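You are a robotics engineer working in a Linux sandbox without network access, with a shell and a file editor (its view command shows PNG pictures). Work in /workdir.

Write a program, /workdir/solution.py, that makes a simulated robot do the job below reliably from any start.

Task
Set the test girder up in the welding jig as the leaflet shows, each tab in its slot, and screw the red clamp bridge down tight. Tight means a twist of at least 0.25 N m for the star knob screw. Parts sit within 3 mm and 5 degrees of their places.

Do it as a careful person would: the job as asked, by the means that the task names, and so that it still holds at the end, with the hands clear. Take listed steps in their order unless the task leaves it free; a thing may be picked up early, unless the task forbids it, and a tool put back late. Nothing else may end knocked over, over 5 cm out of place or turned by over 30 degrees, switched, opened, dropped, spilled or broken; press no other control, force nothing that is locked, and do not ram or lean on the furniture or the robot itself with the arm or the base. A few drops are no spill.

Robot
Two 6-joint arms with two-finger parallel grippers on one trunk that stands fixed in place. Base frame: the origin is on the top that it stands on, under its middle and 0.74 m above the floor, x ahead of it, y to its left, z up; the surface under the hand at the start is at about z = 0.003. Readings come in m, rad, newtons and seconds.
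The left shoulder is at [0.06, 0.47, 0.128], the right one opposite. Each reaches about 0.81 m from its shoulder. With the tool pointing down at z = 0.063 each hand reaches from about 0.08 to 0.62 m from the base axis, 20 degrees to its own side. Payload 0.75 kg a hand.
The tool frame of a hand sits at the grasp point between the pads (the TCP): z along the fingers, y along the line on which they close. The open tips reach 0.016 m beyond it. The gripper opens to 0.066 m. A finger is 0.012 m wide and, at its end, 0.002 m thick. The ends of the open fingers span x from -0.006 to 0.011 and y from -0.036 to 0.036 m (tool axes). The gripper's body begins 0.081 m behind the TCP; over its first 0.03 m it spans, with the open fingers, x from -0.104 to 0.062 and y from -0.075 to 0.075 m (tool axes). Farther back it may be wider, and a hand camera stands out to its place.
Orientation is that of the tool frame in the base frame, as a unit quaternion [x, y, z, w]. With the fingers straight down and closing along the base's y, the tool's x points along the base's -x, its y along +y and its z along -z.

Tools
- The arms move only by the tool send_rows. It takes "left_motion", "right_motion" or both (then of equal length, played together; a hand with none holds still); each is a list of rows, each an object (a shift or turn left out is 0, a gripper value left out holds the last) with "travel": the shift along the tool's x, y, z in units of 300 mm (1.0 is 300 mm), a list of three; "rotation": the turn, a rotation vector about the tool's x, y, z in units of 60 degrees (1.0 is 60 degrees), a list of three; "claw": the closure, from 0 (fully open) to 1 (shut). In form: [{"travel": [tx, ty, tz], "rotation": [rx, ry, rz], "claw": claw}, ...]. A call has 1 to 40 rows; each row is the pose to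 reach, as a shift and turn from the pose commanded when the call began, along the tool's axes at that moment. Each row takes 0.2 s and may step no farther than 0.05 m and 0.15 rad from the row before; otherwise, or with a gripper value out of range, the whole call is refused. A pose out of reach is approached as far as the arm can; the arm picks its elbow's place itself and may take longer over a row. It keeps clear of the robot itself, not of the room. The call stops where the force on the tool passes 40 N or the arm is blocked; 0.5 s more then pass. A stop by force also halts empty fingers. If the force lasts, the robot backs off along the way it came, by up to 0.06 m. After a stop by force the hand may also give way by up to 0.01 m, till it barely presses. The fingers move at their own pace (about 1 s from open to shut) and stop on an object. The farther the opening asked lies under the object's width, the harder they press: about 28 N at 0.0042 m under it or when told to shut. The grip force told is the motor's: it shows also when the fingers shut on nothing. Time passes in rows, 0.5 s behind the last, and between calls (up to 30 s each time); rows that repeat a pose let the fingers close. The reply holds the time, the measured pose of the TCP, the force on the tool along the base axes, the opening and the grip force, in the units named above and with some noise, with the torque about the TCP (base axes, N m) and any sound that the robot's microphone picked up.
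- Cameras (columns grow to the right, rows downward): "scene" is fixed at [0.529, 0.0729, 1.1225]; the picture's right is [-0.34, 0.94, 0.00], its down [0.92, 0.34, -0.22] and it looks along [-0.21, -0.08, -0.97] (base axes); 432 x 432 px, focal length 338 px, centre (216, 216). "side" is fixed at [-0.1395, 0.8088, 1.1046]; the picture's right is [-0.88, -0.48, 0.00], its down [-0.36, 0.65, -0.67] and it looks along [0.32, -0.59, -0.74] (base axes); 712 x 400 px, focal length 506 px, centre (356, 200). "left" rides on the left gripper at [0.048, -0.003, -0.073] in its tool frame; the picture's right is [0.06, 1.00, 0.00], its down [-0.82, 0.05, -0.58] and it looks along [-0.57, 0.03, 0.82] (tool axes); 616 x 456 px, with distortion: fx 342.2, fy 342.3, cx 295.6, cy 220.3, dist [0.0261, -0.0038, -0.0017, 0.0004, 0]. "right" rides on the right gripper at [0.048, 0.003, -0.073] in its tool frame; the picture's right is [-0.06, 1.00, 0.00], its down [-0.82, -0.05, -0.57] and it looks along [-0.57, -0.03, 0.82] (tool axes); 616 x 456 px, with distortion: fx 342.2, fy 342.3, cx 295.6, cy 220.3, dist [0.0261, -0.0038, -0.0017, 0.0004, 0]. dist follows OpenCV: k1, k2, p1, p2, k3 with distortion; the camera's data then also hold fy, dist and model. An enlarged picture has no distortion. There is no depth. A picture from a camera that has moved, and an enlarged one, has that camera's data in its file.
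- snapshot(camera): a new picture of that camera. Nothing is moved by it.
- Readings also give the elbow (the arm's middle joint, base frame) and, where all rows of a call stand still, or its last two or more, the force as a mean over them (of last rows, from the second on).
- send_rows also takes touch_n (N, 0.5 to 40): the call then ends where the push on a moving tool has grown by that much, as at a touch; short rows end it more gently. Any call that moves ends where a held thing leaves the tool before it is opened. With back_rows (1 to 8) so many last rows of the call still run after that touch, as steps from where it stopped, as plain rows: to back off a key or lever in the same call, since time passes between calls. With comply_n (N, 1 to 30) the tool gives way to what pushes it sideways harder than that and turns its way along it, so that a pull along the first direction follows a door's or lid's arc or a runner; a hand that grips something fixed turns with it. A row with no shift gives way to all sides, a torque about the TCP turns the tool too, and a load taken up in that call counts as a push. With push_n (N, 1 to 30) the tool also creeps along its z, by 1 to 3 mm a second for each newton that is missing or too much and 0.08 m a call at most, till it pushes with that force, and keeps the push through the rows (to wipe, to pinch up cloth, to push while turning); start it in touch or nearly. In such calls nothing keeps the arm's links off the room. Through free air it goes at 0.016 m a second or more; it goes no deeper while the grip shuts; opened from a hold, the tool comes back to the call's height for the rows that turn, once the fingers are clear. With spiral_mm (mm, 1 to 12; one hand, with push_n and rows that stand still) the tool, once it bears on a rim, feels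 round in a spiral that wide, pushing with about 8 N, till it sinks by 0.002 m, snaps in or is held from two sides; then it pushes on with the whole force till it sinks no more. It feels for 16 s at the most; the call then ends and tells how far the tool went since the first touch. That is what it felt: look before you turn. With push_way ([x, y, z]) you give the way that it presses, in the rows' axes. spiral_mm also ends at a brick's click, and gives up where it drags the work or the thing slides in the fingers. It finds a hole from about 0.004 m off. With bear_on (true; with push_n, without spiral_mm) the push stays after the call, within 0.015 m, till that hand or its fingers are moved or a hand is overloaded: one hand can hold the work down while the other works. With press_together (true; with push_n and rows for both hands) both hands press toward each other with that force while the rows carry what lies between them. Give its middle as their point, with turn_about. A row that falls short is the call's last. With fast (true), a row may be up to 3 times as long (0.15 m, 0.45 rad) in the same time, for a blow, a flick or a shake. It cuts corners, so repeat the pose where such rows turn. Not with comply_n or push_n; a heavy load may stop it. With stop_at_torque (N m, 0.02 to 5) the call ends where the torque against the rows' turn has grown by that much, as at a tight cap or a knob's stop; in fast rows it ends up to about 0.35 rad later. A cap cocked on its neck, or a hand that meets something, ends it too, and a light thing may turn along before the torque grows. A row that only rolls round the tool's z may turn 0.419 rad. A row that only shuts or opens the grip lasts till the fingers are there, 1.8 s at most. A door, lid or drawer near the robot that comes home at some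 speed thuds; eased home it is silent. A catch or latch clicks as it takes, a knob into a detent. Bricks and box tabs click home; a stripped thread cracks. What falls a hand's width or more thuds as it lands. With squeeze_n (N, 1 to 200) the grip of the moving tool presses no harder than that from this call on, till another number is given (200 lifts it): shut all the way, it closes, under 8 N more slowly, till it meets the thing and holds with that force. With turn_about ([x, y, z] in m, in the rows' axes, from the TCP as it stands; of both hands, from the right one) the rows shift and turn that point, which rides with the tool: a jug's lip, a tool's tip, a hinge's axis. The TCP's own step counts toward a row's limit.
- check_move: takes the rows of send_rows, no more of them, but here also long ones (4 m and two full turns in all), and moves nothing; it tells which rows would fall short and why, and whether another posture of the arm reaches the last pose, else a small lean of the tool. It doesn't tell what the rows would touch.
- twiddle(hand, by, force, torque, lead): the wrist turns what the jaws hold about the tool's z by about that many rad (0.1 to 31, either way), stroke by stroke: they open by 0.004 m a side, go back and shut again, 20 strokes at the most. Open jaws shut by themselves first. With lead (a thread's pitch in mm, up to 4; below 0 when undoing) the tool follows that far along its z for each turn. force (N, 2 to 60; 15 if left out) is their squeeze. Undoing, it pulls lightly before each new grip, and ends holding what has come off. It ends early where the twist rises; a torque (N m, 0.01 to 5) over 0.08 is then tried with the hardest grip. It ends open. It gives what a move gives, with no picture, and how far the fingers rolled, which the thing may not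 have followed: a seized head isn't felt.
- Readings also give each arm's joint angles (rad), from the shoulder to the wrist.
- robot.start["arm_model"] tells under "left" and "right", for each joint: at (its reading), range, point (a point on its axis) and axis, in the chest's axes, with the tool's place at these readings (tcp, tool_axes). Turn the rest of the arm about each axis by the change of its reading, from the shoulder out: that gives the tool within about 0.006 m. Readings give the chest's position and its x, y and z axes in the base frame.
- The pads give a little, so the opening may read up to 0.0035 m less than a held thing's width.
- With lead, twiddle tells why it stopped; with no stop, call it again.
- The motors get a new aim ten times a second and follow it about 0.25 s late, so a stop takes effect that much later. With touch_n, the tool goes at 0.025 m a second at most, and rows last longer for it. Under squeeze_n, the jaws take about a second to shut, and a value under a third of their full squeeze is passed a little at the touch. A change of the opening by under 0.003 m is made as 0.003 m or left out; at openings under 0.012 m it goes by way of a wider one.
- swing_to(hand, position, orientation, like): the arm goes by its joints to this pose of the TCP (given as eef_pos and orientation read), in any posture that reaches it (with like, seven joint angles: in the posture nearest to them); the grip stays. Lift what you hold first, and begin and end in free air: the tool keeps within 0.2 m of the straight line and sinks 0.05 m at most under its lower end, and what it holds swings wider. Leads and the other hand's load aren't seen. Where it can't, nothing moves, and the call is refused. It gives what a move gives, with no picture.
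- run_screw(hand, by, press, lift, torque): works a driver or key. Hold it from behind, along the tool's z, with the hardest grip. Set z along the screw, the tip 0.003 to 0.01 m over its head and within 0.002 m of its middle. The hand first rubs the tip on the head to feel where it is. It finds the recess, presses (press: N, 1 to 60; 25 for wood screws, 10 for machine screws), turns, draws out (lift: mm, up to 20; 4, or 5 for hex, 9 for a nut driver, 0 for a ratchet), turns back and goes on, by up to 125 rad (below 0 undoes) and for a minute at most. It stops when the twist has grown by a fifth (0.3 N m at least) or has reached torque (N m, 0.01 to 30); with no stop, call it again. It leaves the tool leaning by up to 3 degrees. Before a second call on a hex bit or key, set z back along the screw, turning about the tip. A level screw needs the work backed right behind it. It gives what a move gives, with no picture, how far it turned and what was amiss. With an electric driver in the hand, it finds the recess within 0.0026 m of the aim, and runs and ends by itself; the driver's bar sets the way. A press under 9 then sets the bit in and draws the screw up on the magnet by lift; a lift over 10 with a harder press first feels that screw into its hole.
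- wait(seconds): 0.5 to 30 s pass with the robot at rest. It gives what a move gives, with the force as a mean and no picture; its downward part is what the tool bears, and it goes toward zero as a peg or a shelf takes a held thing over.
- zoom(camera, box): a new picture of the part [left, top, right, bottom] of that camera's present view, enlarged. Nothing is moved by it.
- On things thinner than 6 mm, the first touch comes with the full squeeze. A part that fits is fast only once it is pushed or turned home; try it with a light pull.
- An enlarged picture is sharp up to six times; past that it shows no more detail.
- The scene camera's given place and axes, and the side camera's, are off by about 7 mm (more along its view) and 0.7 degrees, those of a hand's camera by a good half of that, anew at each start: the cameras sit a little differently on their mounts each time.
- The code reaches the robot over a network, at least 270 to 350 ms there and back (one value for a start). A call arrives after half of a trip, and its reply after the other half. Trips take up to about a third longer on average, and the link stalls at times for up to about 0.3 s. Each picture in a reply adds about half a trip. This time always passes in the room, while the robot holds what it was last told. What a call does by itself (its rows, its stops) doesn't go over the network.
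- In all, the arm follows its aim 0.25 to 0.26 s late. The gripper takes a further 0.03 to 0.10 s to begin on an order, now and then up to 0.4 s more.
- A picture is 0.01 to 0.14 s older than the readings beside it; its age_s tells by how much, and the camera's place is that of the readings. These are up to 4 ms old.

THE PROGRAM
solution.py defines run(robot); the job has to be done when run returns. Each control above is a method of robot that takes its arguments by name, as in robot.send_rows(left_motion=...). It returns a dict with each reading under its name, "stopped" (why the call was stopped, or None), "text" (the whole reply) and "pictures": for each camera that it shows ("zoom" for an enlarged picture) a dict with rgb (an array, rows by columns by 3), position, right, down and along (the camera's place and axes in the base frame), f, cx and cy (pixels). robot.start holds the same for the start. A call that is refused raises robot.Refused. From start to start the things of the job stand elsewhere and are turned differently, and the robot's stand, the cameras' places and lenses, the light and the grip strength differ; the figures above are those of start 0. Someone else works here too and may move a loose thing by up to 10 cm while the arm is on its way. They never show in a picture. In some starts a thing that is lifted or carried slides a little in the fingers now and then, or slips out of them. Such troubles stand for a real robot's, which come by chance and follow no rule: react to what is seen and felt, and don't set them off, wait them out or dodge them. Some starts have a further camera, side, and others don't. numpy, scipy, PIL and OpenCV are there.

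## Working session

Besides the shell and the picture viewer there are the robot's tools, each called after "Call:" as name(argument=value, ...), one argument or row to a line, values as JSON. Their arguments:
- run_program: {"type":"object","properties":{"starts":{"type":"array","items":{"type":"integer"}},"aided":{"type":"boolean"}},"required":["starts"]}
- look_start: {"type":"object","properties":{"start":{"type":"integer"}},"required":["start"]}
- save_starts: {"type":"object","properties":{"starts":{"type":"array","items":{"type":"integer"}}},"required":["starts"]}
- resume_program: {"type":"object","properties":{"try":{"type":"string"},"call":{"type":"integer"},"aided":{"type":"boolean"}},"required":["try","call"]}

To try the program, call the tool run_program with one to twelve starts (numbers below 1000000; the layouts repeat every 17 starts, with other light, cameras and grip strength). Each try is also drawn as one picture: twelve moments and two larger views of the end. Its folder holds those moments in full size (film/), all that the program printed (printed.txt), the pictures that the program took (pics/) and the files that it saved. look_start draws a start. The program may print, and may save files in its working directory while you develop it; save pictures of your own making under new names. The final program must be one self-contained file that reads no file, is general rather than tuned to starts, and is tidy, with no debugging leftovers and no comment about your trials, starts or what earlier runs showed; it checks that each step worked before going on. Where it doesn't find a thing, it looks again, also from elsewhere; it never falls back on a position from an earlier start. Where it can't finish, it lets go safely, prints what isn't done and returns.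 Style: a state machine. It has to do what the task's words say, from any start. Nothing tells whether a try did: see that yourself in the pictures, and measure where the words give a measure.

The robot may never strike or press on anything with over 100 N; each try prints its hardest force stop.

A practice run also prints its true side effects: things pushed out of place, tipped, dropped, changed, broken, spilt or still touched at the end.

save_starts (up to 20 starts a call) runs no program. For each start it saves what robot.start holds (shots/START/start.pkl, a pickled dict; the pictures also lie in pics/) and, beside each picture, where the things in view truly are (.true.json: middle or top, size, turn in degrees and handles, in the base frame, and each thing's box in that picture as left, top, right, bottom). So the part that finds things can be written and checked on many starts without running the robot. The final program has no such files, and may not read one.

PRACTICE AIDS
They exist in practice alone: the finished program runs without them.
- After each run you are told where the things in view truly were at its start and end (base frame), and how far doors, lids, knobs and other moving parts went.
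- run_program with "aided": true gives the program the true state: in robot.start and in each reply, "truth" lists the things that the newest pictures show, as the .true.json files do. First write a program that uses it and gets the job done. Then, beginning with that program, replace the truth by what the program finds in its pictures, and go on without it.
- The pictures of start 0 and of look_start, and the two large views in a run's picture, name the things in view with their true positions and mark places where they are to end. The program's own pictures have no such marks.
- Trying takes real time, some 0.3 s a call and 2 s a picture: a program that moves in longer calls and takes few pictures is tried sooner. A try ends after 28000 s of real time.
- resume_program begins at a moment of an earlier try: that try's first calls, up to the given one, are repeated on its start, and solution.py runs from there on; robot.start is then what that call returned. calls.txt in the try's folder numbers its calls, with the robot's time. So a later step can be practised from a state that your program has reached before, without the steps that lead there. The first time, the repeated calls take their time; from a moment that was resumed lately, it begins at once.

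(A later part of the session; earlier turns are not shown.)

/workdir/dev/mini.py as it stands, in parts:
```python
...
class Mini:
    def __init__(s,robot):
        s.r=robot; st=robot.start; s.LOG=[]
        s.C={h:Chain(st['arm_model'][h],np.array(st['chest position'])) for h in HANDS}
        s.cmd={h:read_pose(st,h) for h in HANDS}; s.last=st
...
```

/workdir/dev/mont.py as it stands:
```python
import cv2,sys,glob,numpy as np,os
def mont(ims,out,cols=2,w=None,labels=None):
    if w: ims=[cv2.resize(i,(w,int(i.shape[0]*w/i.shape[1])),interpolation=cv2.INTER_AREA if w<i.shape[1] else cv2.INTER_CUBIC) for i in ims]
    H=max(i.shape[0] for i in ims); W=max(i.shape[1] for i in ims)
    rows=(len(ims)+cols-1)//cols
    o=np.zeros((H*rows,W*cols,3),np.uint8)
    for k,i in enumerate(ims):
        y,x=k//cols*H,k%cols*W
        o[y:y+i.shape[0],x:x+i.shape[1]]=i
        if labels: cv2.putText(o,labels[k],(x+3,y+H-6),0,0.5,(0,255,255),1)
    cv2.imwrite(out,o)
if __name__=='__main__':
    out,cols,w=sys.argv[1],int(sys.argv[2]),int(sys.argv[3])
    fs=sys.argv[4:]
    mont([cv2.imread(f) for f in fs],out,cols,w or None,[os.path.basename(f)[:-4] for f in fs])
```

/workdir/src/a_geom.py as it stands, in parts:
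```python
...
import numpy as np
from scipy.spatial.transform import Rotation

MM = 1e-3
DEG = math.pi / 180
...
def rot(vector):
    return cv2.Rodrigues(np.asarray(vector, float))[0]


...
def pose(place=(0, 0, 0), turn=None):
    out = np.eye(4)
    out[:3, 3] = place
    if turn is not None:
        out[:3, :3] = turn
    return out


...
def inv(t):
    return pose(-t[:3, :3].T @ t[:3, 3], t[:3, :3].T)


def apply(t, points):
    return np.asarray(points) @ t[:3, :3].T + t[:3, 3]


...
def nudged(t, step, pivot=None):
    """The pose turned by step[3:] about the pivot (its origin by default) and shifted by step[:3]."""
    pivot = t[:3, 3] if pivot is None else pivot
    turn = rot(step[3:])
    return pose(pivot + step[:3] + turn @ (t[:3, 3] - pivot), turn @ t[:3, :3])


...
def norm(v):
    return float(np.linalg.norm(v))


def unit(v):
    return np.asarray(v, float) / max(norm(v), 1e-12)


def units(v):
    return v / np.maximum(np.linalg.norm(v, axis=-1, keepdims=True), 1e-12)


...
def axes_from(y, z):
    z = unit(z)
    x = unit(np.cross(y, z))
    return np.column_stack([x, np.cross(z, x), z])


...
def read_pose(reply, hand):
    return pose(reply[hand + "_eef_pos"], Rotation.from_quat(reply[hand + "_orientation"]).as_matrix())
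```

```bash
cd /workdir; cat > src/b_shape.py <<'EOF'
from a_geom import *  # dev

# ---------------------------------------------------------------- shapes

PLAIN, YELLOW, GREEN, RED, BLACK = range(5)


class Shape:
    """Convex solids, which hide and collide, and sampled edges, which are matched to pictures.

    Sizes are given in millimetres and kept in metres.
    """

    def __init__(self, paint=PLAIN, pitch=2.5):
        self.paint, self.pitch = paint, pitch
        self.solids, self.corners, self.samples, self.flanks = [], [], [], []

    def solid(self, corners):
        corners = np.array(corners, float) * MM
        planes = np.unique(ConvexHull(corners).equations.round(7), axis=0)
        self.solids.append(planes)
        self.corners.append(corners)

    def add(self, points, tangent, face_a, face_b, inward, paint, weight):
        paint = self.paint if paint is None else paint
        parts = np.broadcast_arrays(np.array(points) * MM, tangent, face_a, face_b, inward)
        self.samples.append(np.hstack([*parts, np.tile([paint, weight], (len(points), 1))]))

    def edge(self, a, b, face_a, face_b, inward=None, paint=None, weight=1.0):
        a, b = np.array(a, float), np.array(b, float)
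        count = max(2, round(norm(b - a) / self.pitch))
        share = (np.arange(count) + 0.5) / count
        inward = -unit(np.add(face_a, face_b)) if inward is None else inward
        self.add(a + share[:, None] * (b - a), unit(b - a), face_a, face_b, inward, paint, weight)

    def prism(self, outline, axis, low, high, paint=None, weight=1.0):
        """The edges of an anticlockwise outline drawn out along an axis."""
        u, v, w = np.roll(np.eye(3), -axis - 1, axis=0)
        ring = [p[0] * u + p[1] * v for p in outline]
        faces = [unit(np.cross(b - a, w)) for a, b in zip(ring, ring[1:] + ring[:1])]
        for i, a in enumerate(ring):
            b = ring[(i + 1) % len(ring)]
            for level, cap in ((low, -w), (high, w)):
                self.edge(a + level * w, b + level * w, faces[i], cap, None, paint, weight)
            self.edge(a + low * w, a + high * w, faces[i], faces[i - 1], None, paint, weight)

    def box(self, xs, ys, zs, paint=None, weight=1.0):
        self.solid([(x, y, z) for x in xs for y in ys for z in zs])
        if weight:
            self.prism([(xs[0], ys[0]), (xs[1], ys[0]), (xs[1], ys[1]), (xs[0], ys[1])], 2, *zs, paint, weight)

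    def slot(self, x, y, z, width, length, face=Z):
        ring = np.array([(x + i * width / 2, y + j * length / 2, z) for i, j in ((-1, -1), (1, -1), (1, 1), (-1, 1))])
        for a, b in zip(ring, np.roll(ring, -1, axis=0)):
            self.edge(a, b, face, face, unit(np.cross(Z, b - a)), PLAIN)

    def round(self, radius):
        count = max(12, round(2 * math.pi * radius / self.pitch))
        t = np.arange(count) * 2 * math.pi / count
        return np.column_stack([np.cos(t), np.sin(t), 0 * t])

    def mark(self, centre, radius, paint=PLAIN, inside=True, face=Z, weight=1.0):
        """A circle on a flat face, with the paint inside or outside it."""
        out = self.round(radius)
        self.add(centre + out * radius, np.cross(Z, out), face, face, -out if inside else out, paint, weight)

    def lathe(self, profile, at=(0, 0), paint=None, weight=1.0):
        """A convex turned piece from (radius, z) pairs that run upward."""
        base = np.array([at[0], at[1], 0.0])
        t = np.arange(12) * math.pi / 6
        self.solid([base + (r * math.cos(a), r * math.sin(a), z) for r, z in profile for a in t])
        if not weight:
            return
        slopes = [(0, -1)] + [unit((b[1] - a[1], a[0] - b[0])) for a, b in zip(profile, profile[1:])] + [(0, 1)]
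        for (radius, z), below, above in zip(profile, slopes, slopes[1:]):
            out = self.round(radius)
            a, b = out * below[0] + Z * below[1], out * above[0] + Z * above[1]
            self.add(base + out * radius + Z * z, np.cross(Z, out), a, b, -units(a + b), paint, weight)
        for (r0, z0), (r1, z1) in zip(profile, profile[1:]):
            if r0 == r1:
                self.flanks.append((base * MM, r0 * MM, z0 * MM, z1 * MM, self.paint if paint is None else paint, weight))

    def done(self):
        self.samples = np.vstack(self.samples) if self.samples else np.zeros((0, 17))
        self.planes = np.vstack(self.solids)
        self.starts = np.cumsum([0] + [len(s) for s in self.solids[:-1]])
        self.hull = np.vstack(self.corners)
        self.middle = (self.hull.min(0) + self.hull.max(0)) / 2
        self.radius = np.linalg.norm(self.hull - self.middle, axis=1).max()
        return self

    def outline(self, eye):
        """Edge samples facing an eye given in the shape's frame: point, tangent, inward, paint, weight."""
        s = self.samples
        ray = units(eye - s[:, :3])
        a, b = (ray * s[:, 6:9]).sum(1), (ray * s[:, 9:12]).sum(1)
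        marking = (s[:, 6:9] * s[:, 9:12]).sum(1) > 0.999
        crease = (a > 0) & (b > 0) & ~marking
        keep = np.where(marking, a > 0.2, np.where(crease, np.minimum(a, b) > 0.15, np.maximum(a, b) > 0))
        rows = [np.column_stack([s[:, :6], s[:, 12:15], np.where(crease, PLAIN, s[:, 15]),
                                 s[:, 16] * np.where(crease, 0.6, 1.0)])[keep]]
        for base, radius, low, high, paint, weight in self.flanks:
            toward = (eye - base) * (1, 1, 0)
            if norm(toward) < radius * 1.2:
                continue
            count = max(2, round((high - low) / MM / self.pitch))
            levels = low + (np.arange(count) + 0.5) / count * (high - low)
            for side in (-1, 1):
                out = rot(Z * side * math.acos(radius / norm(toward))) @ unit(toward)
                rows.append(np.column_stack([base + out * radius + levels[:, None] * Z,
                                             np.tile(np.r_[Z, -out, paint, weight], (count, 1))]))
        return np.vstack(rows)

    def hides(self, eye, points, grown=-0.25 * MM):
        """Which of the points lie behind a solid, seen from the eye (both in the shape's frame)."""
        start = self.planes[:, :3] @ eye + self.planes[:, 3] - grown
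        slope = (points - eye) @ self.planes[:, :3].T
        t = -start / np.where(np.abs(slope) < 1e-12, 1e-12, slope)
        enter = np.maximum.reduceat(np.where(slope < 0, t, -np.inf), self.starts, axis=1)
        leave = np.minimum.reduceat(np.where(slope >= 0, t, np.inf), self.starts, axis=1)
        return (np.maximum(enter, 0) < np.minimum(leave, 1)).any(1)

    def distance(self, points):
        """About how far each point is from the nearest solid; below zero inside."""
        return np.maximum.reduceat(points @ self.planes[:, :3].T + self.planes[:, 3], self.starts, axis=1).min(1)


class Body:
    """A shape at a pose in the base frame."""

    def __init__(self, shape, at, name=""):
        self.shape, self.pose, self.name = shape, at, name

    @property
    def place(self):
        return self.pose[:3, 3]

    @property
    def middle(self):
        return apply(self.pose, self.shape.middle)

    def hides(self, eye, points, grown=-0.25 * MM):
        rays = units(points - eye)
        away = self.middle - eye
        near = np.linalg.norm(np.cross(rays, away), axis=1) < self.shape.radius + abs(grown)
        out = np.zeros(len(points), bool)
        if near.any():
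            back = inv(self.pose)
            out[near] = self.shape.hides(apply(back, eye), apply(back, points[near]), grown)
        return out

    def distance(self, points):
        return self.shape.distance(apply(inv(self.pose), points))
EOF
cat > src/d_vision.py <<'EOF'
from b_shape import *  # dev

# ---------------------------------------------------------------- pictures


def tint(paint, rgb):
    """How strongly colours show a paint; only differences and thresholds have a meaning."""
    r, g, b = np.moveaxis(np.asarray(rgb, np.float32), -1, 0)
    top = np.maximum(np.maximum(r, g), b) + 20
    if paint == YELLOW:
        return (np.minimum(r, g) - b) / top
    if paint == GREEN:
        return (g - np.maximum(r, b)) / top * 1.5
    if paint == RED:
        return (r - np.maximum(g, b)) / top
    return -0.4 * np.log(top)


class View:
    """One picture with its camera; `pose` is the best guess of where that camera was."""

    def __init__(self, picture):
        self.rgb = picture["rgb"].astype(np.float32)
        self.height, self.width = self.rgb.shape[:2]
        self.focal = np.array([picture["f"], picture.get("fy", picture["f"])])
        self.centre = np.array([picture["cx"], picture["cy"]])
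        self.dist = np.array(picture.get("dist", np.zeros(5)), float)
        self.given = pose(picture["position"], axes_from(picture["down"], picture["along"]))
        self.pose = self.given
        self.smooth = cv2.GaussianBlur(self.rgb, (0, 0), 0.6)
        self.blind = []

    @property
    def eye(self):
        return self.pose[:3, 3]

    def project(self, points):
        p = apply(inv(self.pose), points)
        depth = p[..., 2]
        x, y = np.moveaxis(np.clip(p[..., :2] / np.maximum(depth, 1e-4)[..., None], -2, 2), -1, 0)
        k1, k2, p1, p2, k3 = self.dist
        r2 = x * x + y * y
        gain = 1 + r2 * (k1 + r2 * (k2 + r2 * k3))
        bent = np.stack([x * gain + 2 * p1 * x * y + p2 * (r2 + 2 * x * x),
                         y * gain + p1 * (r2 + 2 * y * y) + 2 * p2 * x * y], -1)
        return np.where(depth[..., None] > 0.01, bent * self.focal + self.centre, -1e4)

    def rays(self, pixels):
        flat = (np.reshape(pixels, (-1, 1, 2)) - self.centre) / self.focal
        flat = cv2.undistortPoints(flat.astype(float), np.eye(3), self.dist)[:, 0]
        return units(np.column_stack([flat, np.ones(len(flat))])) @ self.pose[:3, :3].T

    def on_level(self, pixels, z):
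        rays = self.rays(pixels)
        return self.eye + rays * ((z - self.eye[2]) / np.minimum(rays[:, 2], -1e-3))[:, None]

    def inside(self, pixels, border=3):
        return ((pixels > border) & (pixels < (self.width - 1 - border, self.height - 1 - border))).all(-1)

    def colours(self, pixels):
        grid = np.atleast_2d(pixels[..., 0]).astype(np.float32), np.atleast_2d(pixels[..., 1]).astype(np.float32)
        out = cv2.remap(self.smooth, *grid, cv2.INTER_LINEAR, borderMode=cv2.BORDER_REPLICATE)
        return out.reshape(pixels.shape[:-1] + (3,))

    def sees(self, points, others=()):
        """Which points are in the picture and not hidden."""
        seen = self.inside(self.project(points))
        for bodies, grown in ((self.blind, 2 * MM), (others, -0.25 * MM)):
            for body in bodies:
                seen[seen] = ~body.hides(self.eye, points[seen], grown)
        return seen


class Edges:
    """The visible edge samples of some bodies, and the picture's steps of colour near each of them."""

    PEAKS = 4

    def __init__(self, view, bodies, others):
        rows = []
        for index, body in enumerate(bodies):
            s = body.shape.outline(apply(inv(body.pose), view.eye))
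            turn = body.pose[:3, :3].T
            rows.append(np.column_stack([apply(body.pose, s[:, :3]), s[:, 3:6] @ turn, s[:, 6:9] @ turn, s[:, 9:],
                                         np.full(len(s), index), np.full(len(s), body.shape.pitch * MM)]))
        rows = np.vstack(rows)
        rows = rows[view.sees(rows[:, :3], list(bodies) + list(others))]
        self.view, self.points, self.paint, self.owner = view, rows[:, :3], rows[:, 9], rows[:, 11]
        self.pixels = view.project(self.points)
        along = (view.project(self.points + rows[:, 3:6] * 1e-5) - self.pixels) / 1e-5
        self.along = units(along)
        normal = self.along[:, ::-1] * (1, -1)
        inward = ((view.project(self.points + rows[:, 6:9] * 1e-5) - self.pixels) * normal).sum(1)
        self.normal = normal * np.where(inward < 0, -1, 1)[:, None]
        self.weight = rows[:, 10] * np.clip(np.linalg.norm(along, axis=1) * rows[:, 12], 0.3, 6) / 6
        self.pull = np.column_stack([((view.project(self.points + axis * 1e-5) - self.pixels) * self.normal).sum(1)
                                     for axis in np.eye(3)]) / 1e-5

    def slopes(self, pivot):
        """How far each sample moves across its edge, in pixels, for a nudge about the pivot."""
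        return np.hstack([self.pull, np.cross(self.points - pivot, self.pull)])

    def search(self, reach):
        """Find the strongest steps within `reach` pixels: their offsets and how well each suits its edge."""
        steps = np.arange(-reach - 3, reach + 3.01, 0.5 if reach < 8 else 1.0)
        stride = steps[1] - steps[0]
        line = self.pixels[:, None] + steps[:, None] * self.normal[:, None]
        a, b, c = (self.view.colours(line + k * self.along[:, None]) for k in (-1.5, 0, 1.5))
        profile = (a + b + c) / 3
        k = round(1 / stride)
        across = self.size(np.roll(profile, -k, 1) - np.roll(profile, k, 1)) / 2
        lengthwise = self.size(c - a) / 3
        before, after = np.roll(across, 1, 1), np.roll(across, -1, 1)
        level = 1.5 + 0.03 * profile.mean(2)
        clean = np.maximum(across - 1.5 * lengthwise, 0) ** 2
        quality = clean / (clean + level ** 2) * (0.7 + 0.3 * clean / (clean + 16 * level ** 2))
        quality *= (across >= before) & (across > after) & (np.abs(steps) <= reach) & self.view.inside(line, 1)
        for paint in set(self.paint) - {PLAIN}:
            rows = self.paint == paint
            shade = tint(paint, profile[rows])
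            rise = np.roll(shade, -2 * k, 1) - np.roll(shade, 2 * k, 1)
            quality[rows] *= np.clip(0.1 + rise / 0.15, 0.1, 1)
        best = np.argsort(-quality, axis=1)[:, :self.PEAKS + reach // 5]
        fine = 0.5 * (before - after) / np.minimum(before - 2 * across + after, -1e-6)
        self.offset = np.take_along_axis(steps + np.clip(fine, -0.5, 0.5) * stride, best, 1)
        self.quality = np.take_along_axis(quality, best, 1)

    @staticmethod
    def size(change):
        grey = change.mean(-1, keepdims=True)
        return np.sqrt(grey[..., 0] ** 2 + 3 * ((change - grey) ** 2).mean(-1))

    def match(self, moved, blur):
        """For samples moved across their edges: how well each is borne out, and the offset it is drawn to."""
        fit = self.quality * np.exp(-0.5 * ((self.offset - moved[:, None]) / blur) ** 2)
        best = fit.argmax(1)[:, None]
        return np.take_along_axis(fit, best, 1)[:, 0], np.take_along_axis(self.offset, best, 1)[:, 0]

    def table(self, reach, blur):
        grid = np.arange(-reach, reach + 1)
        fit = self.quality[:, :, None] * np.exp(-0.5 * ((self.offset[:, :, None] - grid) / blur) ** 2)
        return np.pad(fit.max(1) * self.weight[:, None], ((0, 0), (1, 1))).astype(np.float32)


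class Fit:
    """The nudge about `pivot` that lays some bodies on a picture, its covariance and its support (0 to 1)."""

    def __init__(self, pivot, cov):
        self.pivot, self.cov, self.step = pivot, cov, np.zeros(6)
        self.support = self.amount = 0.0
        self.shares = []

    def moved(self, at):
        return nudged(at, self.step, self.pivot)

    def unmoved(self, at):
        return inv(self.moved(np.eye(4))) @ at


def spread(shift, turn, axes=np.eye(3)):
    """A covariance of nudges from standard deviations in mm and degrees along the given axes."""
    both = np.kron(np.eye(2), axes)
    return both @ np.diag(np.r_[np.ones(3) * shift * MM, np.ones(3) * turn * DEG] ** 2) @ both.T


def repivot(cov, old, new):
    carry = np.eye(6)
    carry[:3, 3:] = np.cross(np.eye(3), new - old).T
    return carry @ cov @ carry.T


def align(view, bodies, others, pivot, cov):
    """Nudge the bodies, as one and within the covariance, until their edges lie on those of the view."""
    fit = Fit(pivot, cov)
    root = np.linalg.cholesky(cov + np.eye(6) * 1e-14)
    guess = np.zeros(6)
    for stage in range(3):
        moved = [Body(b.shape, fit.moved(b.pose)) for b in bodies]
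        edges = Edges(view, moved, others)
        if len(edges.points) < 8:
            return Fit(pivot, cov)
        slopes = edges.slopes(pivot + fit.step[:3]) @ root
        if stage == 0:
            reach = int(np.clip(2.7 * np.percentile(np.linalg.norm(slopes, axis=1), 80), 4, 40))
            edges.search(reach)
            starts = coarse_starts(edges, slopes, reach)
        else:
            edges.search(6 - 2 * stage + 1)
            starts = [guess]
        blurs = [(2.5, 2, 1.5, 1.2, 1), (1.5, 1.2, 1, 1), (1, 0.8, 0.8, 0.8)][stage]
        tries = [refine(edges, slopes, guess, start, blurs) for start in starts]
        _, guess, grip, borne = max(tries, key=lambda t: t[0])
        fit.step = root @ guess
    fit.cov = root @ np.linalg.inv(grip) @ root.T
    fit.amount = float(edges.weight @ borne)
    fit.support = fit.amount / edges.weight.sum()
    for index in range(len(bodies)):
        weight = edges.weight * (edges.owner == index)
        fit.shares.append((weight @ borne / max(weight.sum(), 1e-6), weight.sum()))
    return fit


def coarse_starts(edges, slopes, reach):
    """The most promising nudges, in units of their standard deviations, out of many random ones."""
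    rng = np.random.default_rng(0)
    rows = rng.permutation(len(slopes))[:350]
    slopes = slopes[rows].astype(np.float32)
    pool = np.vstack([np.zeros(6), rng.normal(size=(300 if reach < 7 else 2500, 6))])
    scale = len(edges.weight) / len(rows)
    for blur, width, keep in ((max(1.5, reach / 7), 0.3, 25), (max(1.3, reach / 14), 0.12, 12), (1.3, 0, 6)):
        table = edges.table(reach, blur)[rows]
        cells = np.clip(np.rint(pool.astype(np.float32) @ slopes.T).astype(int) + reach + 1, 0, 2 * reach + 2)
        score = scale * table[np.arange(len(rows)), cells].sum(1) - 0.5 * (pool ** 2).sum(1)
        kept = []
        for i in np.argsort(-score)[:200]:
            if len(kept) < keep and all(np.abs(cells[i] - cells[j]).mean() > 0.7 * blur for j in kept):
                kept.append(i)
        pool = pool[kept]
        if width:
            pool = np.vstack([pool, np.repeat(pool, 40, 0) + rng.normal(size=(40 * len(pool), 6)) * width])
    return list(pool)


def refine(edges, slopes, base, guess, blurs):
    for blur in blurs:
        borne, target = edges.match(slopes @ (guess - base), blur)
        weight = edges.weight * borne / 0.7 ** 2
        grip = np.eye(6) + slopes.T @ (slopes * weight[:, None])
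        guess = np.linalg.solve(grip, slopes.T @ (weight * (target + slopes @ base)))
    borne, _ = edges.match(slopes @ (guess - base), 1.2)
    return edges.weight @ borne - 0.5 * guess @ guess, guess, grip, borne


def blobs(mask, least):
    """The outer contours of a mask's patches that cover at least so many pixels."""
    found, _ = cv2.findContours(mask.astype(np.uint8), cv2.RETR_EXTERNAL, cv2.CHAIN_APPROX_NONE)
    return [c[:, 0].astype(float) for c in found if cv2.contourArea(c) >= least]
EOF
sed -i 's/^from scipy.spatial.transform import Rotation/from scipy.spatial import ConvexHull\nfrom scipy.spatial.transform import Rotation/' src/a_geom.py
cat > dev/util.py <<'EOF'
import sys,pickle,glob,json; sys.path[:0]=['/workdir/src','/workdir/dev']
from d_vision import *
from mont import mont
np.set_printoptions(precision=2,suppress=True,linewidth=170)
def draw(view,bodies,others=(),scale=2,colour=(0,255,0),im=None,box=None):
    if im is None: im=cv2.resize(np.clip(view.rgb[:,:,::-1],0,255).astype(np.uint8),None,fx=scale,fy=scale,interpolation=cv2.INTER_CUBIC)
    e=Edges(view,bodies,others)
    if len(e.points):
        e.search(3); b,_=e.match(np.zeros(len(e.points)),1.2)
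        for p,q in zip(e.pixels,b):
            c=tuple(int(round(x*16)) for x in (p+0.5)*scale-0.5)
            cv2.circle(im,c,14,colour if q>0.35 else (255,0,255),-1,cv2.LINE_AA,4)
    return im
def rectify(view,T,xs,ys,res=8):
    gx,gy=np.meshgrid(np.arange(xs[0],xs[1],1/res),np.arange(ys[0],ys[1],1/res))
    px=view.project(apply(T,np.stack([gx,gy,0*gx],-1)*MM)).astype(np.float32)
    return cv2.remap(view.rgb,px[...,0],px[...,1],cv2.INTER_CUBIC)
def snaps(run):
    return [(tag,h,r0,r['pictures'][h if tag=='snap' else 'zoom']) for tag,h,r0,r in pickle.load(open(f'/workdir/runs/{run}/log.pkl','rb')) if tag in('snap','zoom')]
EOF
cat > dev/t4.py <<'EOF'
from util import *
S=snaps('006_start3'); print(len(S))
ims=[s[3]['rgb'][:,:,::-1].copy() for s in S]
mont([ims[i] for i in (1,2,3,4,5,6)],'dev/a.png',2)
for i in (0,3,6): print(S[i][2]['left_gripper_width'],{k:v for k,v in S[i][3].items() if k!='rgb'} if i==3 else '')
# jig from the scene zoom
import json
p=json.load(open('runs/003_start3/pics/006_zoom.json')); p['rgb']=cv2.imread('runs/003_start3/pics/006_zoom.png')[:,:,::-1]
v=View(p)
for paint,th in((YELLOW,0.3),(GREEN,0.15)):
  for c in blobs(tint(paint,v.rgb)>th,50):
    w=v.on_level(c,0.02)[:,:2].astype(np.float32)*1000; e=cv2.fitEllipse(w); print(np.array(e[0]),np.array(e[1]))
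EOF
python3 dev/t4.py
```

```text
69
0.0661 
0.025 {'position': array([0.3 , 0.67, 0.27]), 'right': array([-0.06,  1.  , -0.01]), 'down': array([0.81, 0.06, 0.58]), 'along': array([ 0.58,  0.03, -0.82]), 'f': 1041.7, 'cx': 294.7, 'cy': 273.8, 'age_s': 0.03}
0.0 
[178.05 -69.95] [43.03 46.26]
[236.76 -19.37] [27.06 27.23]
[236.83  56.4 ] [19.51 20.  ]
[287.28 -69.68] [27.15 27.49]
[237.09 132.18] [27.25 27.58]
[ 357.95 -127.73] [29.69 49.79]
[337.97 -19.2 ] [27.32 27.7 ]
[287.84 183.04] [27.34 27.75]
[338.09  56.61] [18.94 19.29]
[338.54 132.48] [27.57 28.06]
[449.14 -49.51] [42.68 48.38]
[427.02 142.16] [42.78 48.05]
[547.24 -92.42] [ 8.61 17.49]
[537.49 -27.63] [11.7 13.4]
[531.38  -6.57] [10.93 13.06]
[337.93 -69.76] [27.53 28.13]
```

View /workdir/dev/a.png

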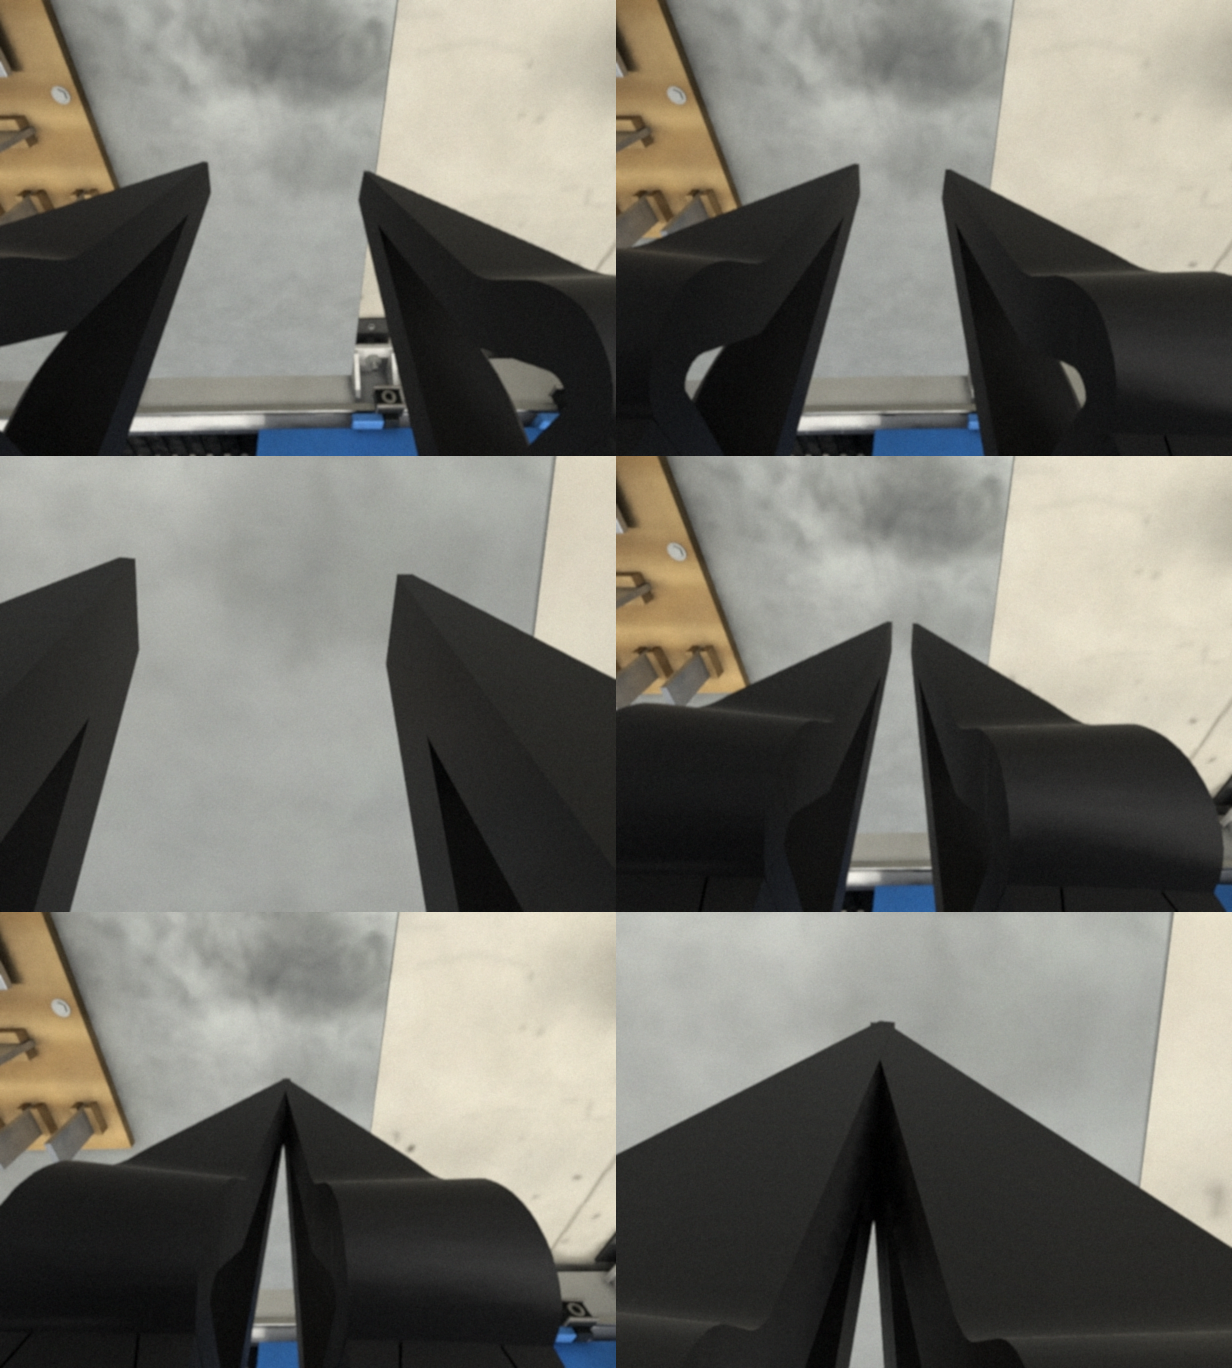

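```bash
cd /workdir; cat > dev/t5.py <<'EOF'
from util import *
import time
def jig(ro=13,ri=8,so=9,si=4.25,h=8,W=75,L=150):
    s=Shape()
    s.box((-W,W),(-L,L),(-14,0),weight=0.01)
    for x in (-50,0,50):
        for y in (-125,-75,-25,25,75,125):
            p=YELLOW if (x==0 and abs(y)==125) or (x and abs(y)==75) else GREEN if (x,y)==(50,-125) else None
            if p: s.mark((x,y,0),ro,p); s.mark((x,y,0),ri,p,False)
            else: s.mark((x,y,0),h,weight=0.5)
        if x: s.mark((x,0,0),so,YELLOW); s.mark((x,0,0),si,YELLOW,False)
    return s.done()
S=snaps('006_start3')
J=Body(jig(),pose([0.28,0.05,0.02]))
out=[];ims=[]
for i,(tag,h,r,p) in enumerate(S):
    if i<14 or 38<=i<46 or i>=60: continue
    v=View(p); t=time.time()
    # start from ring blobs
    C=[]
    for paint,th in((YELLOW,0.3),(GREEN,0.15)):
        for c in blobs(tint(paint,v.rgb)>th,60):
            if len(c)>20 and v.inside(c,1).all():
                e=cv2.fitEllipse(c.astype(np.float32))
                if cv2.contourArea(c.astype(np.float32))>0.9*np.pi/4*e[1][0]*e[1][1] and v.colours(np.array([e[0]])).max()<110: C.append(e[0])
    R=apply(J.pose,np.array([(0,125,0),(0,-125,0),(50,75,0),(-50,75,0),(50,-75,0),(-50,-75,0),(50,-125,0),(50,0,0),(-50,0,0)])*MM)
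    best=None; rng=np.random.default_rng(0); T=read_pose(r,h)
    if len(C):
      C=np.array(C)
      for k in range(1500):
        st=rng.normal(size=6)*np.r_[[4*MM]*3,[2.5*DEG]*3]; v.pose=nudged(v.given,st,T[:3,3])
        d=np.linalg.norm(v.project(R)[:,None]-C,axis=2).min(0); sc=np.minimum(d,25).sum()
        if best is None or sc<best[0]: best=(sc,v.pose)
      v.pose=best[1]
    for cov in (spread(4,1.5),spread(3,1.5)):
        f=align(v,[J],[],T[:3,3],cov); v.pose=f.unmoved(v.pose)
    g=gap(T,v.pose@inv(v.given)@T)
    print(i,h[0],len(C),'%.2f %3.0f'%(f.support,f.amount),g[:3]*1e3,g[3:]/DEG,'sd',np.sqrt(np.diag(f.cov))[:3]*1e3,'%.1fs'%(time.time()-t))
    out.append((i,h,r,v.given,v.pose,f.support,f.amount,f.cov))
    if len(ims)<4: ims.append(draw(v,[J],scale=1))
pickle.dump(out,open('dev/cal6.pkl','wb'))
mont(ims,'dev/a.png',2)
EOF
python3 dev/t5.py
```

```text
14 l 6 0.72 187 [  2.97   4.85 -12.12] [-1.25 -0.88 -4.72] sd [0.2  0.14 0.31] 0.2s
15 l 4 0.72 178 [ -3.5   -0.87 -12.25] [ 1.46 -0.78 -4.93] sd [0.13 0.14 0.16] 0.2s
16 l 5 0.74 125 [-3.08 -1.68 -8.6 ] [-1.9  -2.38 -4.1 ] sd [0.93 0.93 0.63] 0.2s
17 l 3 0.58 142 [ 1.31  3.95 -8.9 ] [ 0.84  1.4  -4.62] sd [0.34 0.21 0.11] 0.2s
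18 l 3 0.62 179 [ -1.67   3.33 -10.95] [-1.03 -1.15 -4.82] sd [0.3  0.18 0.17] 0.2s
19 l 6 0.76 169 [  7.05   1.97 -11.49] [ 0.64 -2.28 -4.65] sd [0.49 0.22 0.35] 0.2s
20 l 3 0.82 111 [-2.05 -5.82 -8.83] [ 1.22 -2.88 -4.5 ] sd [0.72 1.15 0.69] 0.2s
21 l 4 0.61 162 [ 7.05 -0.04 -8.89] [ 1.62 -1.18 -4.85] sd [0.31 0.22 0.23] 0.2s
22 l 4 0.80 175 [-2.83  0.53 -9.84] [-1.69 -1.8  -4.44] sd [0.57 0.26 0.35] 0.2s
23 l 5 0.68 222 [ -2.7    0.37 -10.11] [-1.85 -2.03 -4.25] sd [0.3  0.16 0.2 ] 0.2s
24 l 9 0.79 248 [ 5.69  2.34 -9.4 ] [ 0.37  1.08 -4.72] sd [0.37 0.22 0.22] 0.2s
25 l 5 0.83 152 [ -2.07   1.71 -11.46] [ 0.34 -1.66 -4.84] sd [0.66 0.26 0.63] 0.2s
26 l 4 0.69 184 [ -0.82   4.33 -12.03] [-0.55 -1.45 -4.91] sd [0.19 0.17 0.1 ] 0.2s
27 l 3 0.75 136 [  0.9   -6.19 -10.05] [-1.62 -1.21 -4.63] sd [0.21 0.23 0.3 ] 0.2s
28 l 4 0.77 187 [ -2.49   1.12 -10.01] [-0.83 -0.06 -4.91] sd [0.53 0.26 0.12] 0.2s
29 l 6 0.79 196 [  7.02   0.9  -12.23] [-0.33 -1.38 -4.82] sd [0.39 0.33 0.34] 0.2s
30 l 9 0.78 193 [  4.33   3.76 -10.27] [ 0.29  0.03 -4.93] sd [0.61 0.32 0.28] 0.2s
31 l 4 0.74 183 [ 1.85 -5.77 -8.88] [-0.4  -2.53 -4.55] sd [0.39 0.24 0.2 ] 0.2s
32 l 2 0.81 108 [-2.74 -1.01 -9.54] [-2.15 -1.83 -4.24] sd [0.39 0.55 0.44] 0.2s
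33 l 6 0.74 261 [ -2.11   2.69 -11.4 ] [ 0.28 -0.51 -5.01] sd [0.27 0.21 0.12] 0.2s
34 l 7 0.63 187 [ 1.9   4.11 -9.51] [ 0.32  0.47 -4.87] sd [0.59 0.22 0.33] 0.2s
35 l 3 0.68 162 [ -3.3   -3.22 -10.86] [-0.36 -0.15 -4.96] sd [0.35 0.25 0.15] 0.2s
36 l 4 0.55 189 [ -3.66  -2.28 -10.81] [ 0.22 -1.55 -4.92] sd [0.22 0.13 0.2 ] 0.2s
37 l 7 0.75 207 [  0.95   4.72 -12.25] [-1.3  -0.92 -4.73] sd [0.34 0.22 0.15] 0.2s
46 r 4 0.60 209 [  1.86  -0.95 -15.6 ] [-2.47  3.92 -3.99] sd [0.37 0.28 0.11] 0.2s
47 r 5 0.61 198 [  2.8   -1.59 -15.27] [-3.57  3.21 -4.64] sd [0.54 0.41 0.16] 0.2s
48 r 5 0.82 165 [  3.58  -1.17 -14.13] [-1.64  2.52 -5.24] sd [0.78 0.6  0.3 ] 0.2s
49 r 6 0.68 173 [  4.03  -1.66 -14.59] [-2.61  1.96 -5.8 ] sd [0.79 0.45 0.17] 0.2s
50 r 4 0.76 205 [  8.2   -3.65 -13.14] [-1.46 -0.09 -6.18] sd [0.13 0.07 0.1 ] 0.2s
51 r 4 0.89 154 [  7.77  -1.78 -14.45] [-2.12  1.08 -6.13] sd [0.42 0.28 0.23] 0.2s
52 r 6 0.89 186 [  8.09  -2.18 -13.5 ] [-0.22  0.97 -5.78] sd [0.33 0.17 0.31] 0.2s
53 r 4 0.88 199 [  5.78  -2.69 -14.85] [-2.45  1.16 -6.18] sd [0.6  0.45 0.15] 0.2s
54 r 4 0.77 137 [  6.53  -3.15 -13.87] [-2.99  1.12 -6.06] sd [0.47 0.25 0.52] 0.2s
55 r 7 0.92 194 [  6.81  -2.79 -14.08] [-0.95  2.02 -5.45] sd [0.35 0.15 0.32] 0.2s
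56 r 2 0.81 130 [  8.41  -3.07 -13.7 ] [-0.45  0.6  -6.1 ] sd [0.41 0.23 0.24] 0.2s
57 r 6 0.86 165 [  2.96  -1.5  -12.79] [-5.1   2.39 -4.49] sd [0.52 0.69 0.42] 0.2s
58 r 5 0.84 197 [  0.86   0.57 -14.08] [-1.16  4.29 -3.68] sd [0.39 0.21 0.32] 0.2s
59 r 4 0.75 212 [  6.1   -1.32 -14.05] [-4.99  1.54 -4.86] sd [0.12 0.12 0.16] 0.2s
```

View /workdir/dev/a.png

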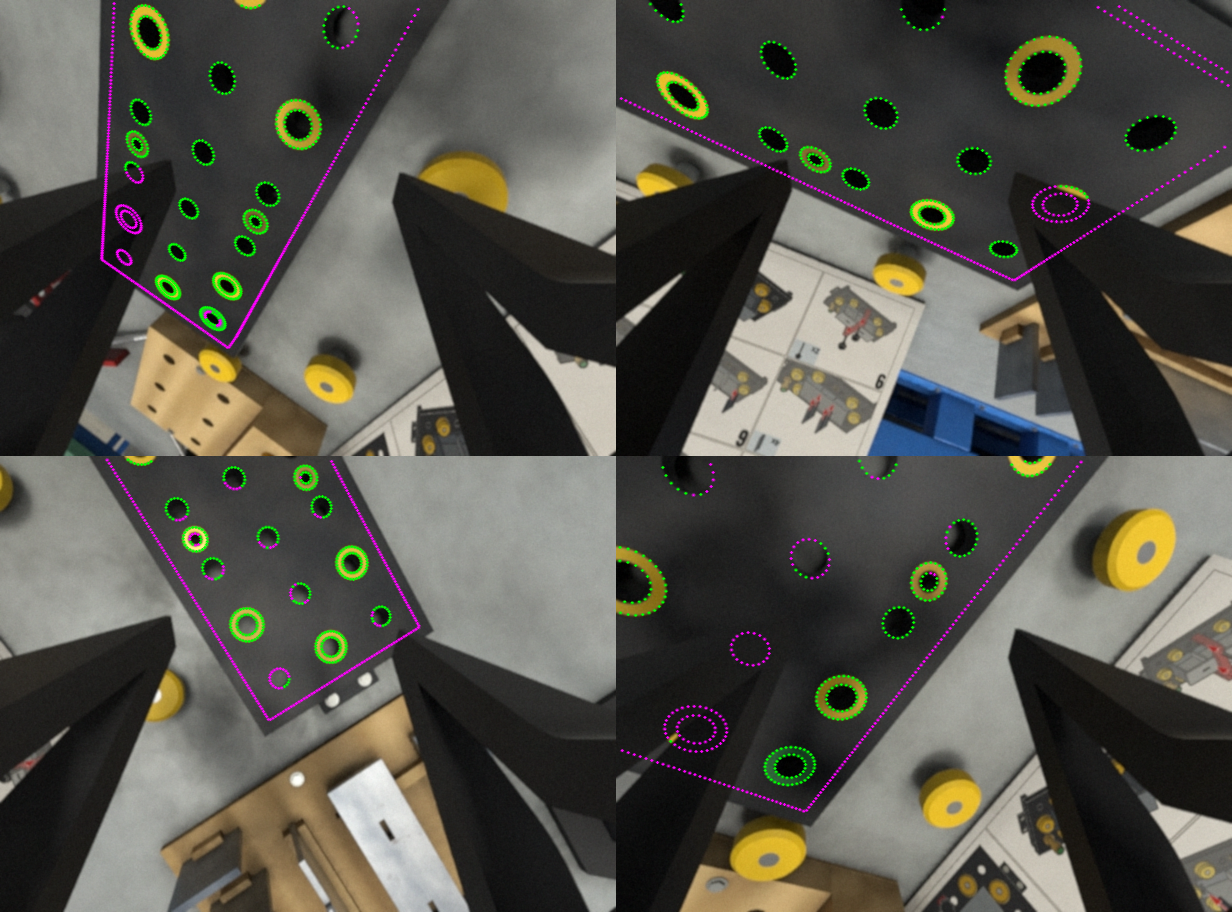

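```bash
cd /workdir; cat >> dev/util.py <<'EOF'
from scipy.spatial import cKDTree
def bundle(build,P,free,views,rounds=4,cov=None,reach=(5,4,3,3,3,3,3,3),quiet=False,others=()):
    """build(P)->list of bodies; refines P[free] and the views' poses."""
    cov=spread(5,2) if cov is None else cov
    for it in range(rounds):
        B=build(P); Bs=[build({**P,k:P[k]+0.01}) for k in free]
        H=np.eye(len(free))/4.0; g=np.zeros(len(free)); keep=[]
        for v in views:
            e=Edges(v,B,others)
            if len(e.points)<10: continue
            e.search(reach[it]); borne,target=e.match(np.zeros(len(e.points)),reach[it]/2.5)
            A=np.zeros((len(e.points),len(free)))
            for j,B2 in enumerate(Bs):
                pts=np.vstack([apply(b.pose,b.shape.outline(apply(inv(b.pose),v.eye))[:,:3]) for b in B2])
                d,i=cKDTree(pts).query(e.points); A[:,j]=np.where(d<1e-4,((pts[i]-e.points)*e.pull).sum(1)/0.01,0)
            piv=e.points.mean(0); S=e.slopes(piv); w=e.weight*borne/0.5
            Hc=np.linalg.inv(repivot(cov,v.eye,piv) )+S.T@(S*w[:,None]); Hci=np.linalg.inv(Hc); Hx=S.T@(A*w[:,None]); gc=S.T@(w*target)
            H+=A.T@(A*w[:,None])-Hx.T@Hci@Hx; g+=A.T@(w*target)-Hx.T@Hci@gc
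            keep.append((v,piv,Hci,Hx,gc,(e.weight@borne)/e.weight.sum()))
        dp=np.linalg.solve(H,g) if free else g
        for k,d in zip(free,dp): P[k]+=d
        for v,piv,Hci,Hx,gc,_ in keep:
            v.pose=inv(nudged(np.eye(4),Hci@(gc-Hx@dp),piv))@v.pose
    sd=np.sqrt(np.diag(np.linalg.inv(H))) if free else []
    if not quiet: print(' '.join('%s=%.2f(%.2f)'%(k,P[k],s) for k,s in zip(free,sd))); print('support',np.array([k[-1] for k in keep]))
    return P
def grid(im,xs,ys,res,step=10):
    im=np.clip(im[:,:,::-1],0,255).astype(np.uint8).copy()
    for x in range(int(np.ceil(xs[0]/step))*step,int(xs[1]),step):
        u=int((x-xs[0])*res); cv2.line(im,(u,0),(u,8),(0,0,255),1)
        if x%(2*step)==0: cv2.putText(im,str(x),(u-10,20),0,0.35,(0,0,255),1)
        for y in range(int(np.ceil(ys[0]/step))*step,int(ys[1]),step): cv2.circle(im,(u,int((y-ys[0])*res)),1,(0,0,255),-1)
    for y in range(int(np.ceil(ys[0]/step))*step,int(ys[1]),step):
        if y%(2*step)==0: cv2.putText(im,str(y),(0,int((y-ys[0])*res)+4),0,0.35,(0,0,255),1)
    return im
def filepic(f):
    p=json.load(open(f[:-4]+'.json')); p['rgb']=cv2.imread(f)[:,:,::-1]; return p
def fingers0(view,T,w):
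    out=[]
    for sg in(1,-1):
        s=Shape(); s.solid([(x,sg*(w*500+y),16) for x in(-7,7) for y in(-1,3)]+[(x,sg*(w*500+y),-30) for x in(-14,14) for y in(0,32)]+[(x,sg*(w*500+y),-75) for x in(-22,22) for y in(0,40)])
        out.append(Body(s.done(),view.pose@inv(view.given)@T))
    return out
EOF
cat > dev/t6.py <<'EOF'
from util import *
def jig(P):
    s=Shape()
    s.box((-P['W'],P['W']),(-P['L'],P['L']),(-P['T'],0),weight=1)
    for x in (-50,0,50):
        for y in (-125,-75,-25,25,75,125):
            p=YELLOW if (x==0 and abs(y)==125) or (x and abs(y)==75) else GREEN if (x,y)==(50,-125) else None
            if p: s.mark((x,y,P['zr']),P['ro'],p); s.mark((x,y,P['zr']),P['ri'],p,False)
            else: s.mark((x,y,0),P['h'],weight=0.5)
        if x: s.mark((x/50*P['sx'],0,P['zs']),P['so'],YELLOW); s.mark((x/50*P['sx'],0,P['zs']),P['si'],YELLOW,False)
    return [Body(s.done(),pose([0.28,0.05,0.02]))]
S=snaps('006_start3'); cal=pickle.load(open('dev/cal6.pkl','rb'))
V=[]
for i,h,r,given,est,*_ in cal:
    v=View(S[i][3]); v.pose=est; v.blind=fingers0(v,read_pose(r,h),0.066); V.append(v)
P=dict(ro=13,ri=8,so=9,si=4.25,h=8,W=80,L=155,T=16,zr=0,zs=0,sx=50)
bundle(jig,P,list(P),V,6,reach=(8,6,4,3,3,3))
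pickle.dump([(c[0],c[1],c[2],c[3],v.pose) for c,v in zip(cal,V)],open('dev/cal6b.pkl','wb'))
v=View(filepic('runs/003_start3/pics/007_zoom.png'))
a=grid(rectify(v,pose([0.226,0.385,0.026]),(-70,290),(-170,170),2),(-70,290),(-170,170),2)
v=View(filepic('runs/003_start3/pics/008_zoom.png'))
b=grid(rectify(v,pose([0.452,-0.199,0.02]),(-240,100),(-250,90),2),(-240,100),(-250,90),2)
mont([a,b],'dev/a.png',2)
EOF
python3 dev/t6.py
```

```text
ro=13.11(0.01) ri=8.17(0.01) so=9.11(0.02) si=5.00(0.02) h=7.81(0.01) W=84.90(0.02) L=159.95(0.03) T=0.42(0.22) zr=0.21(0.03) zs=0.21(0.04) sx=49.99(0.02)
support [0.77 0.83 0.76 0.81 0.83 0.8  0.81 0.8  0.82 0.81 0.79 0.76 0.82 0.76 0.78 0.72 0.79 0.78 0.82 0.83 0.78 0.85 0.8  0.8  0.83 0.83 0.84 0.85 0.9  0.91 0.9  0.9  0.91
 0.93 0.87 0.76 0.9  0.81]
```

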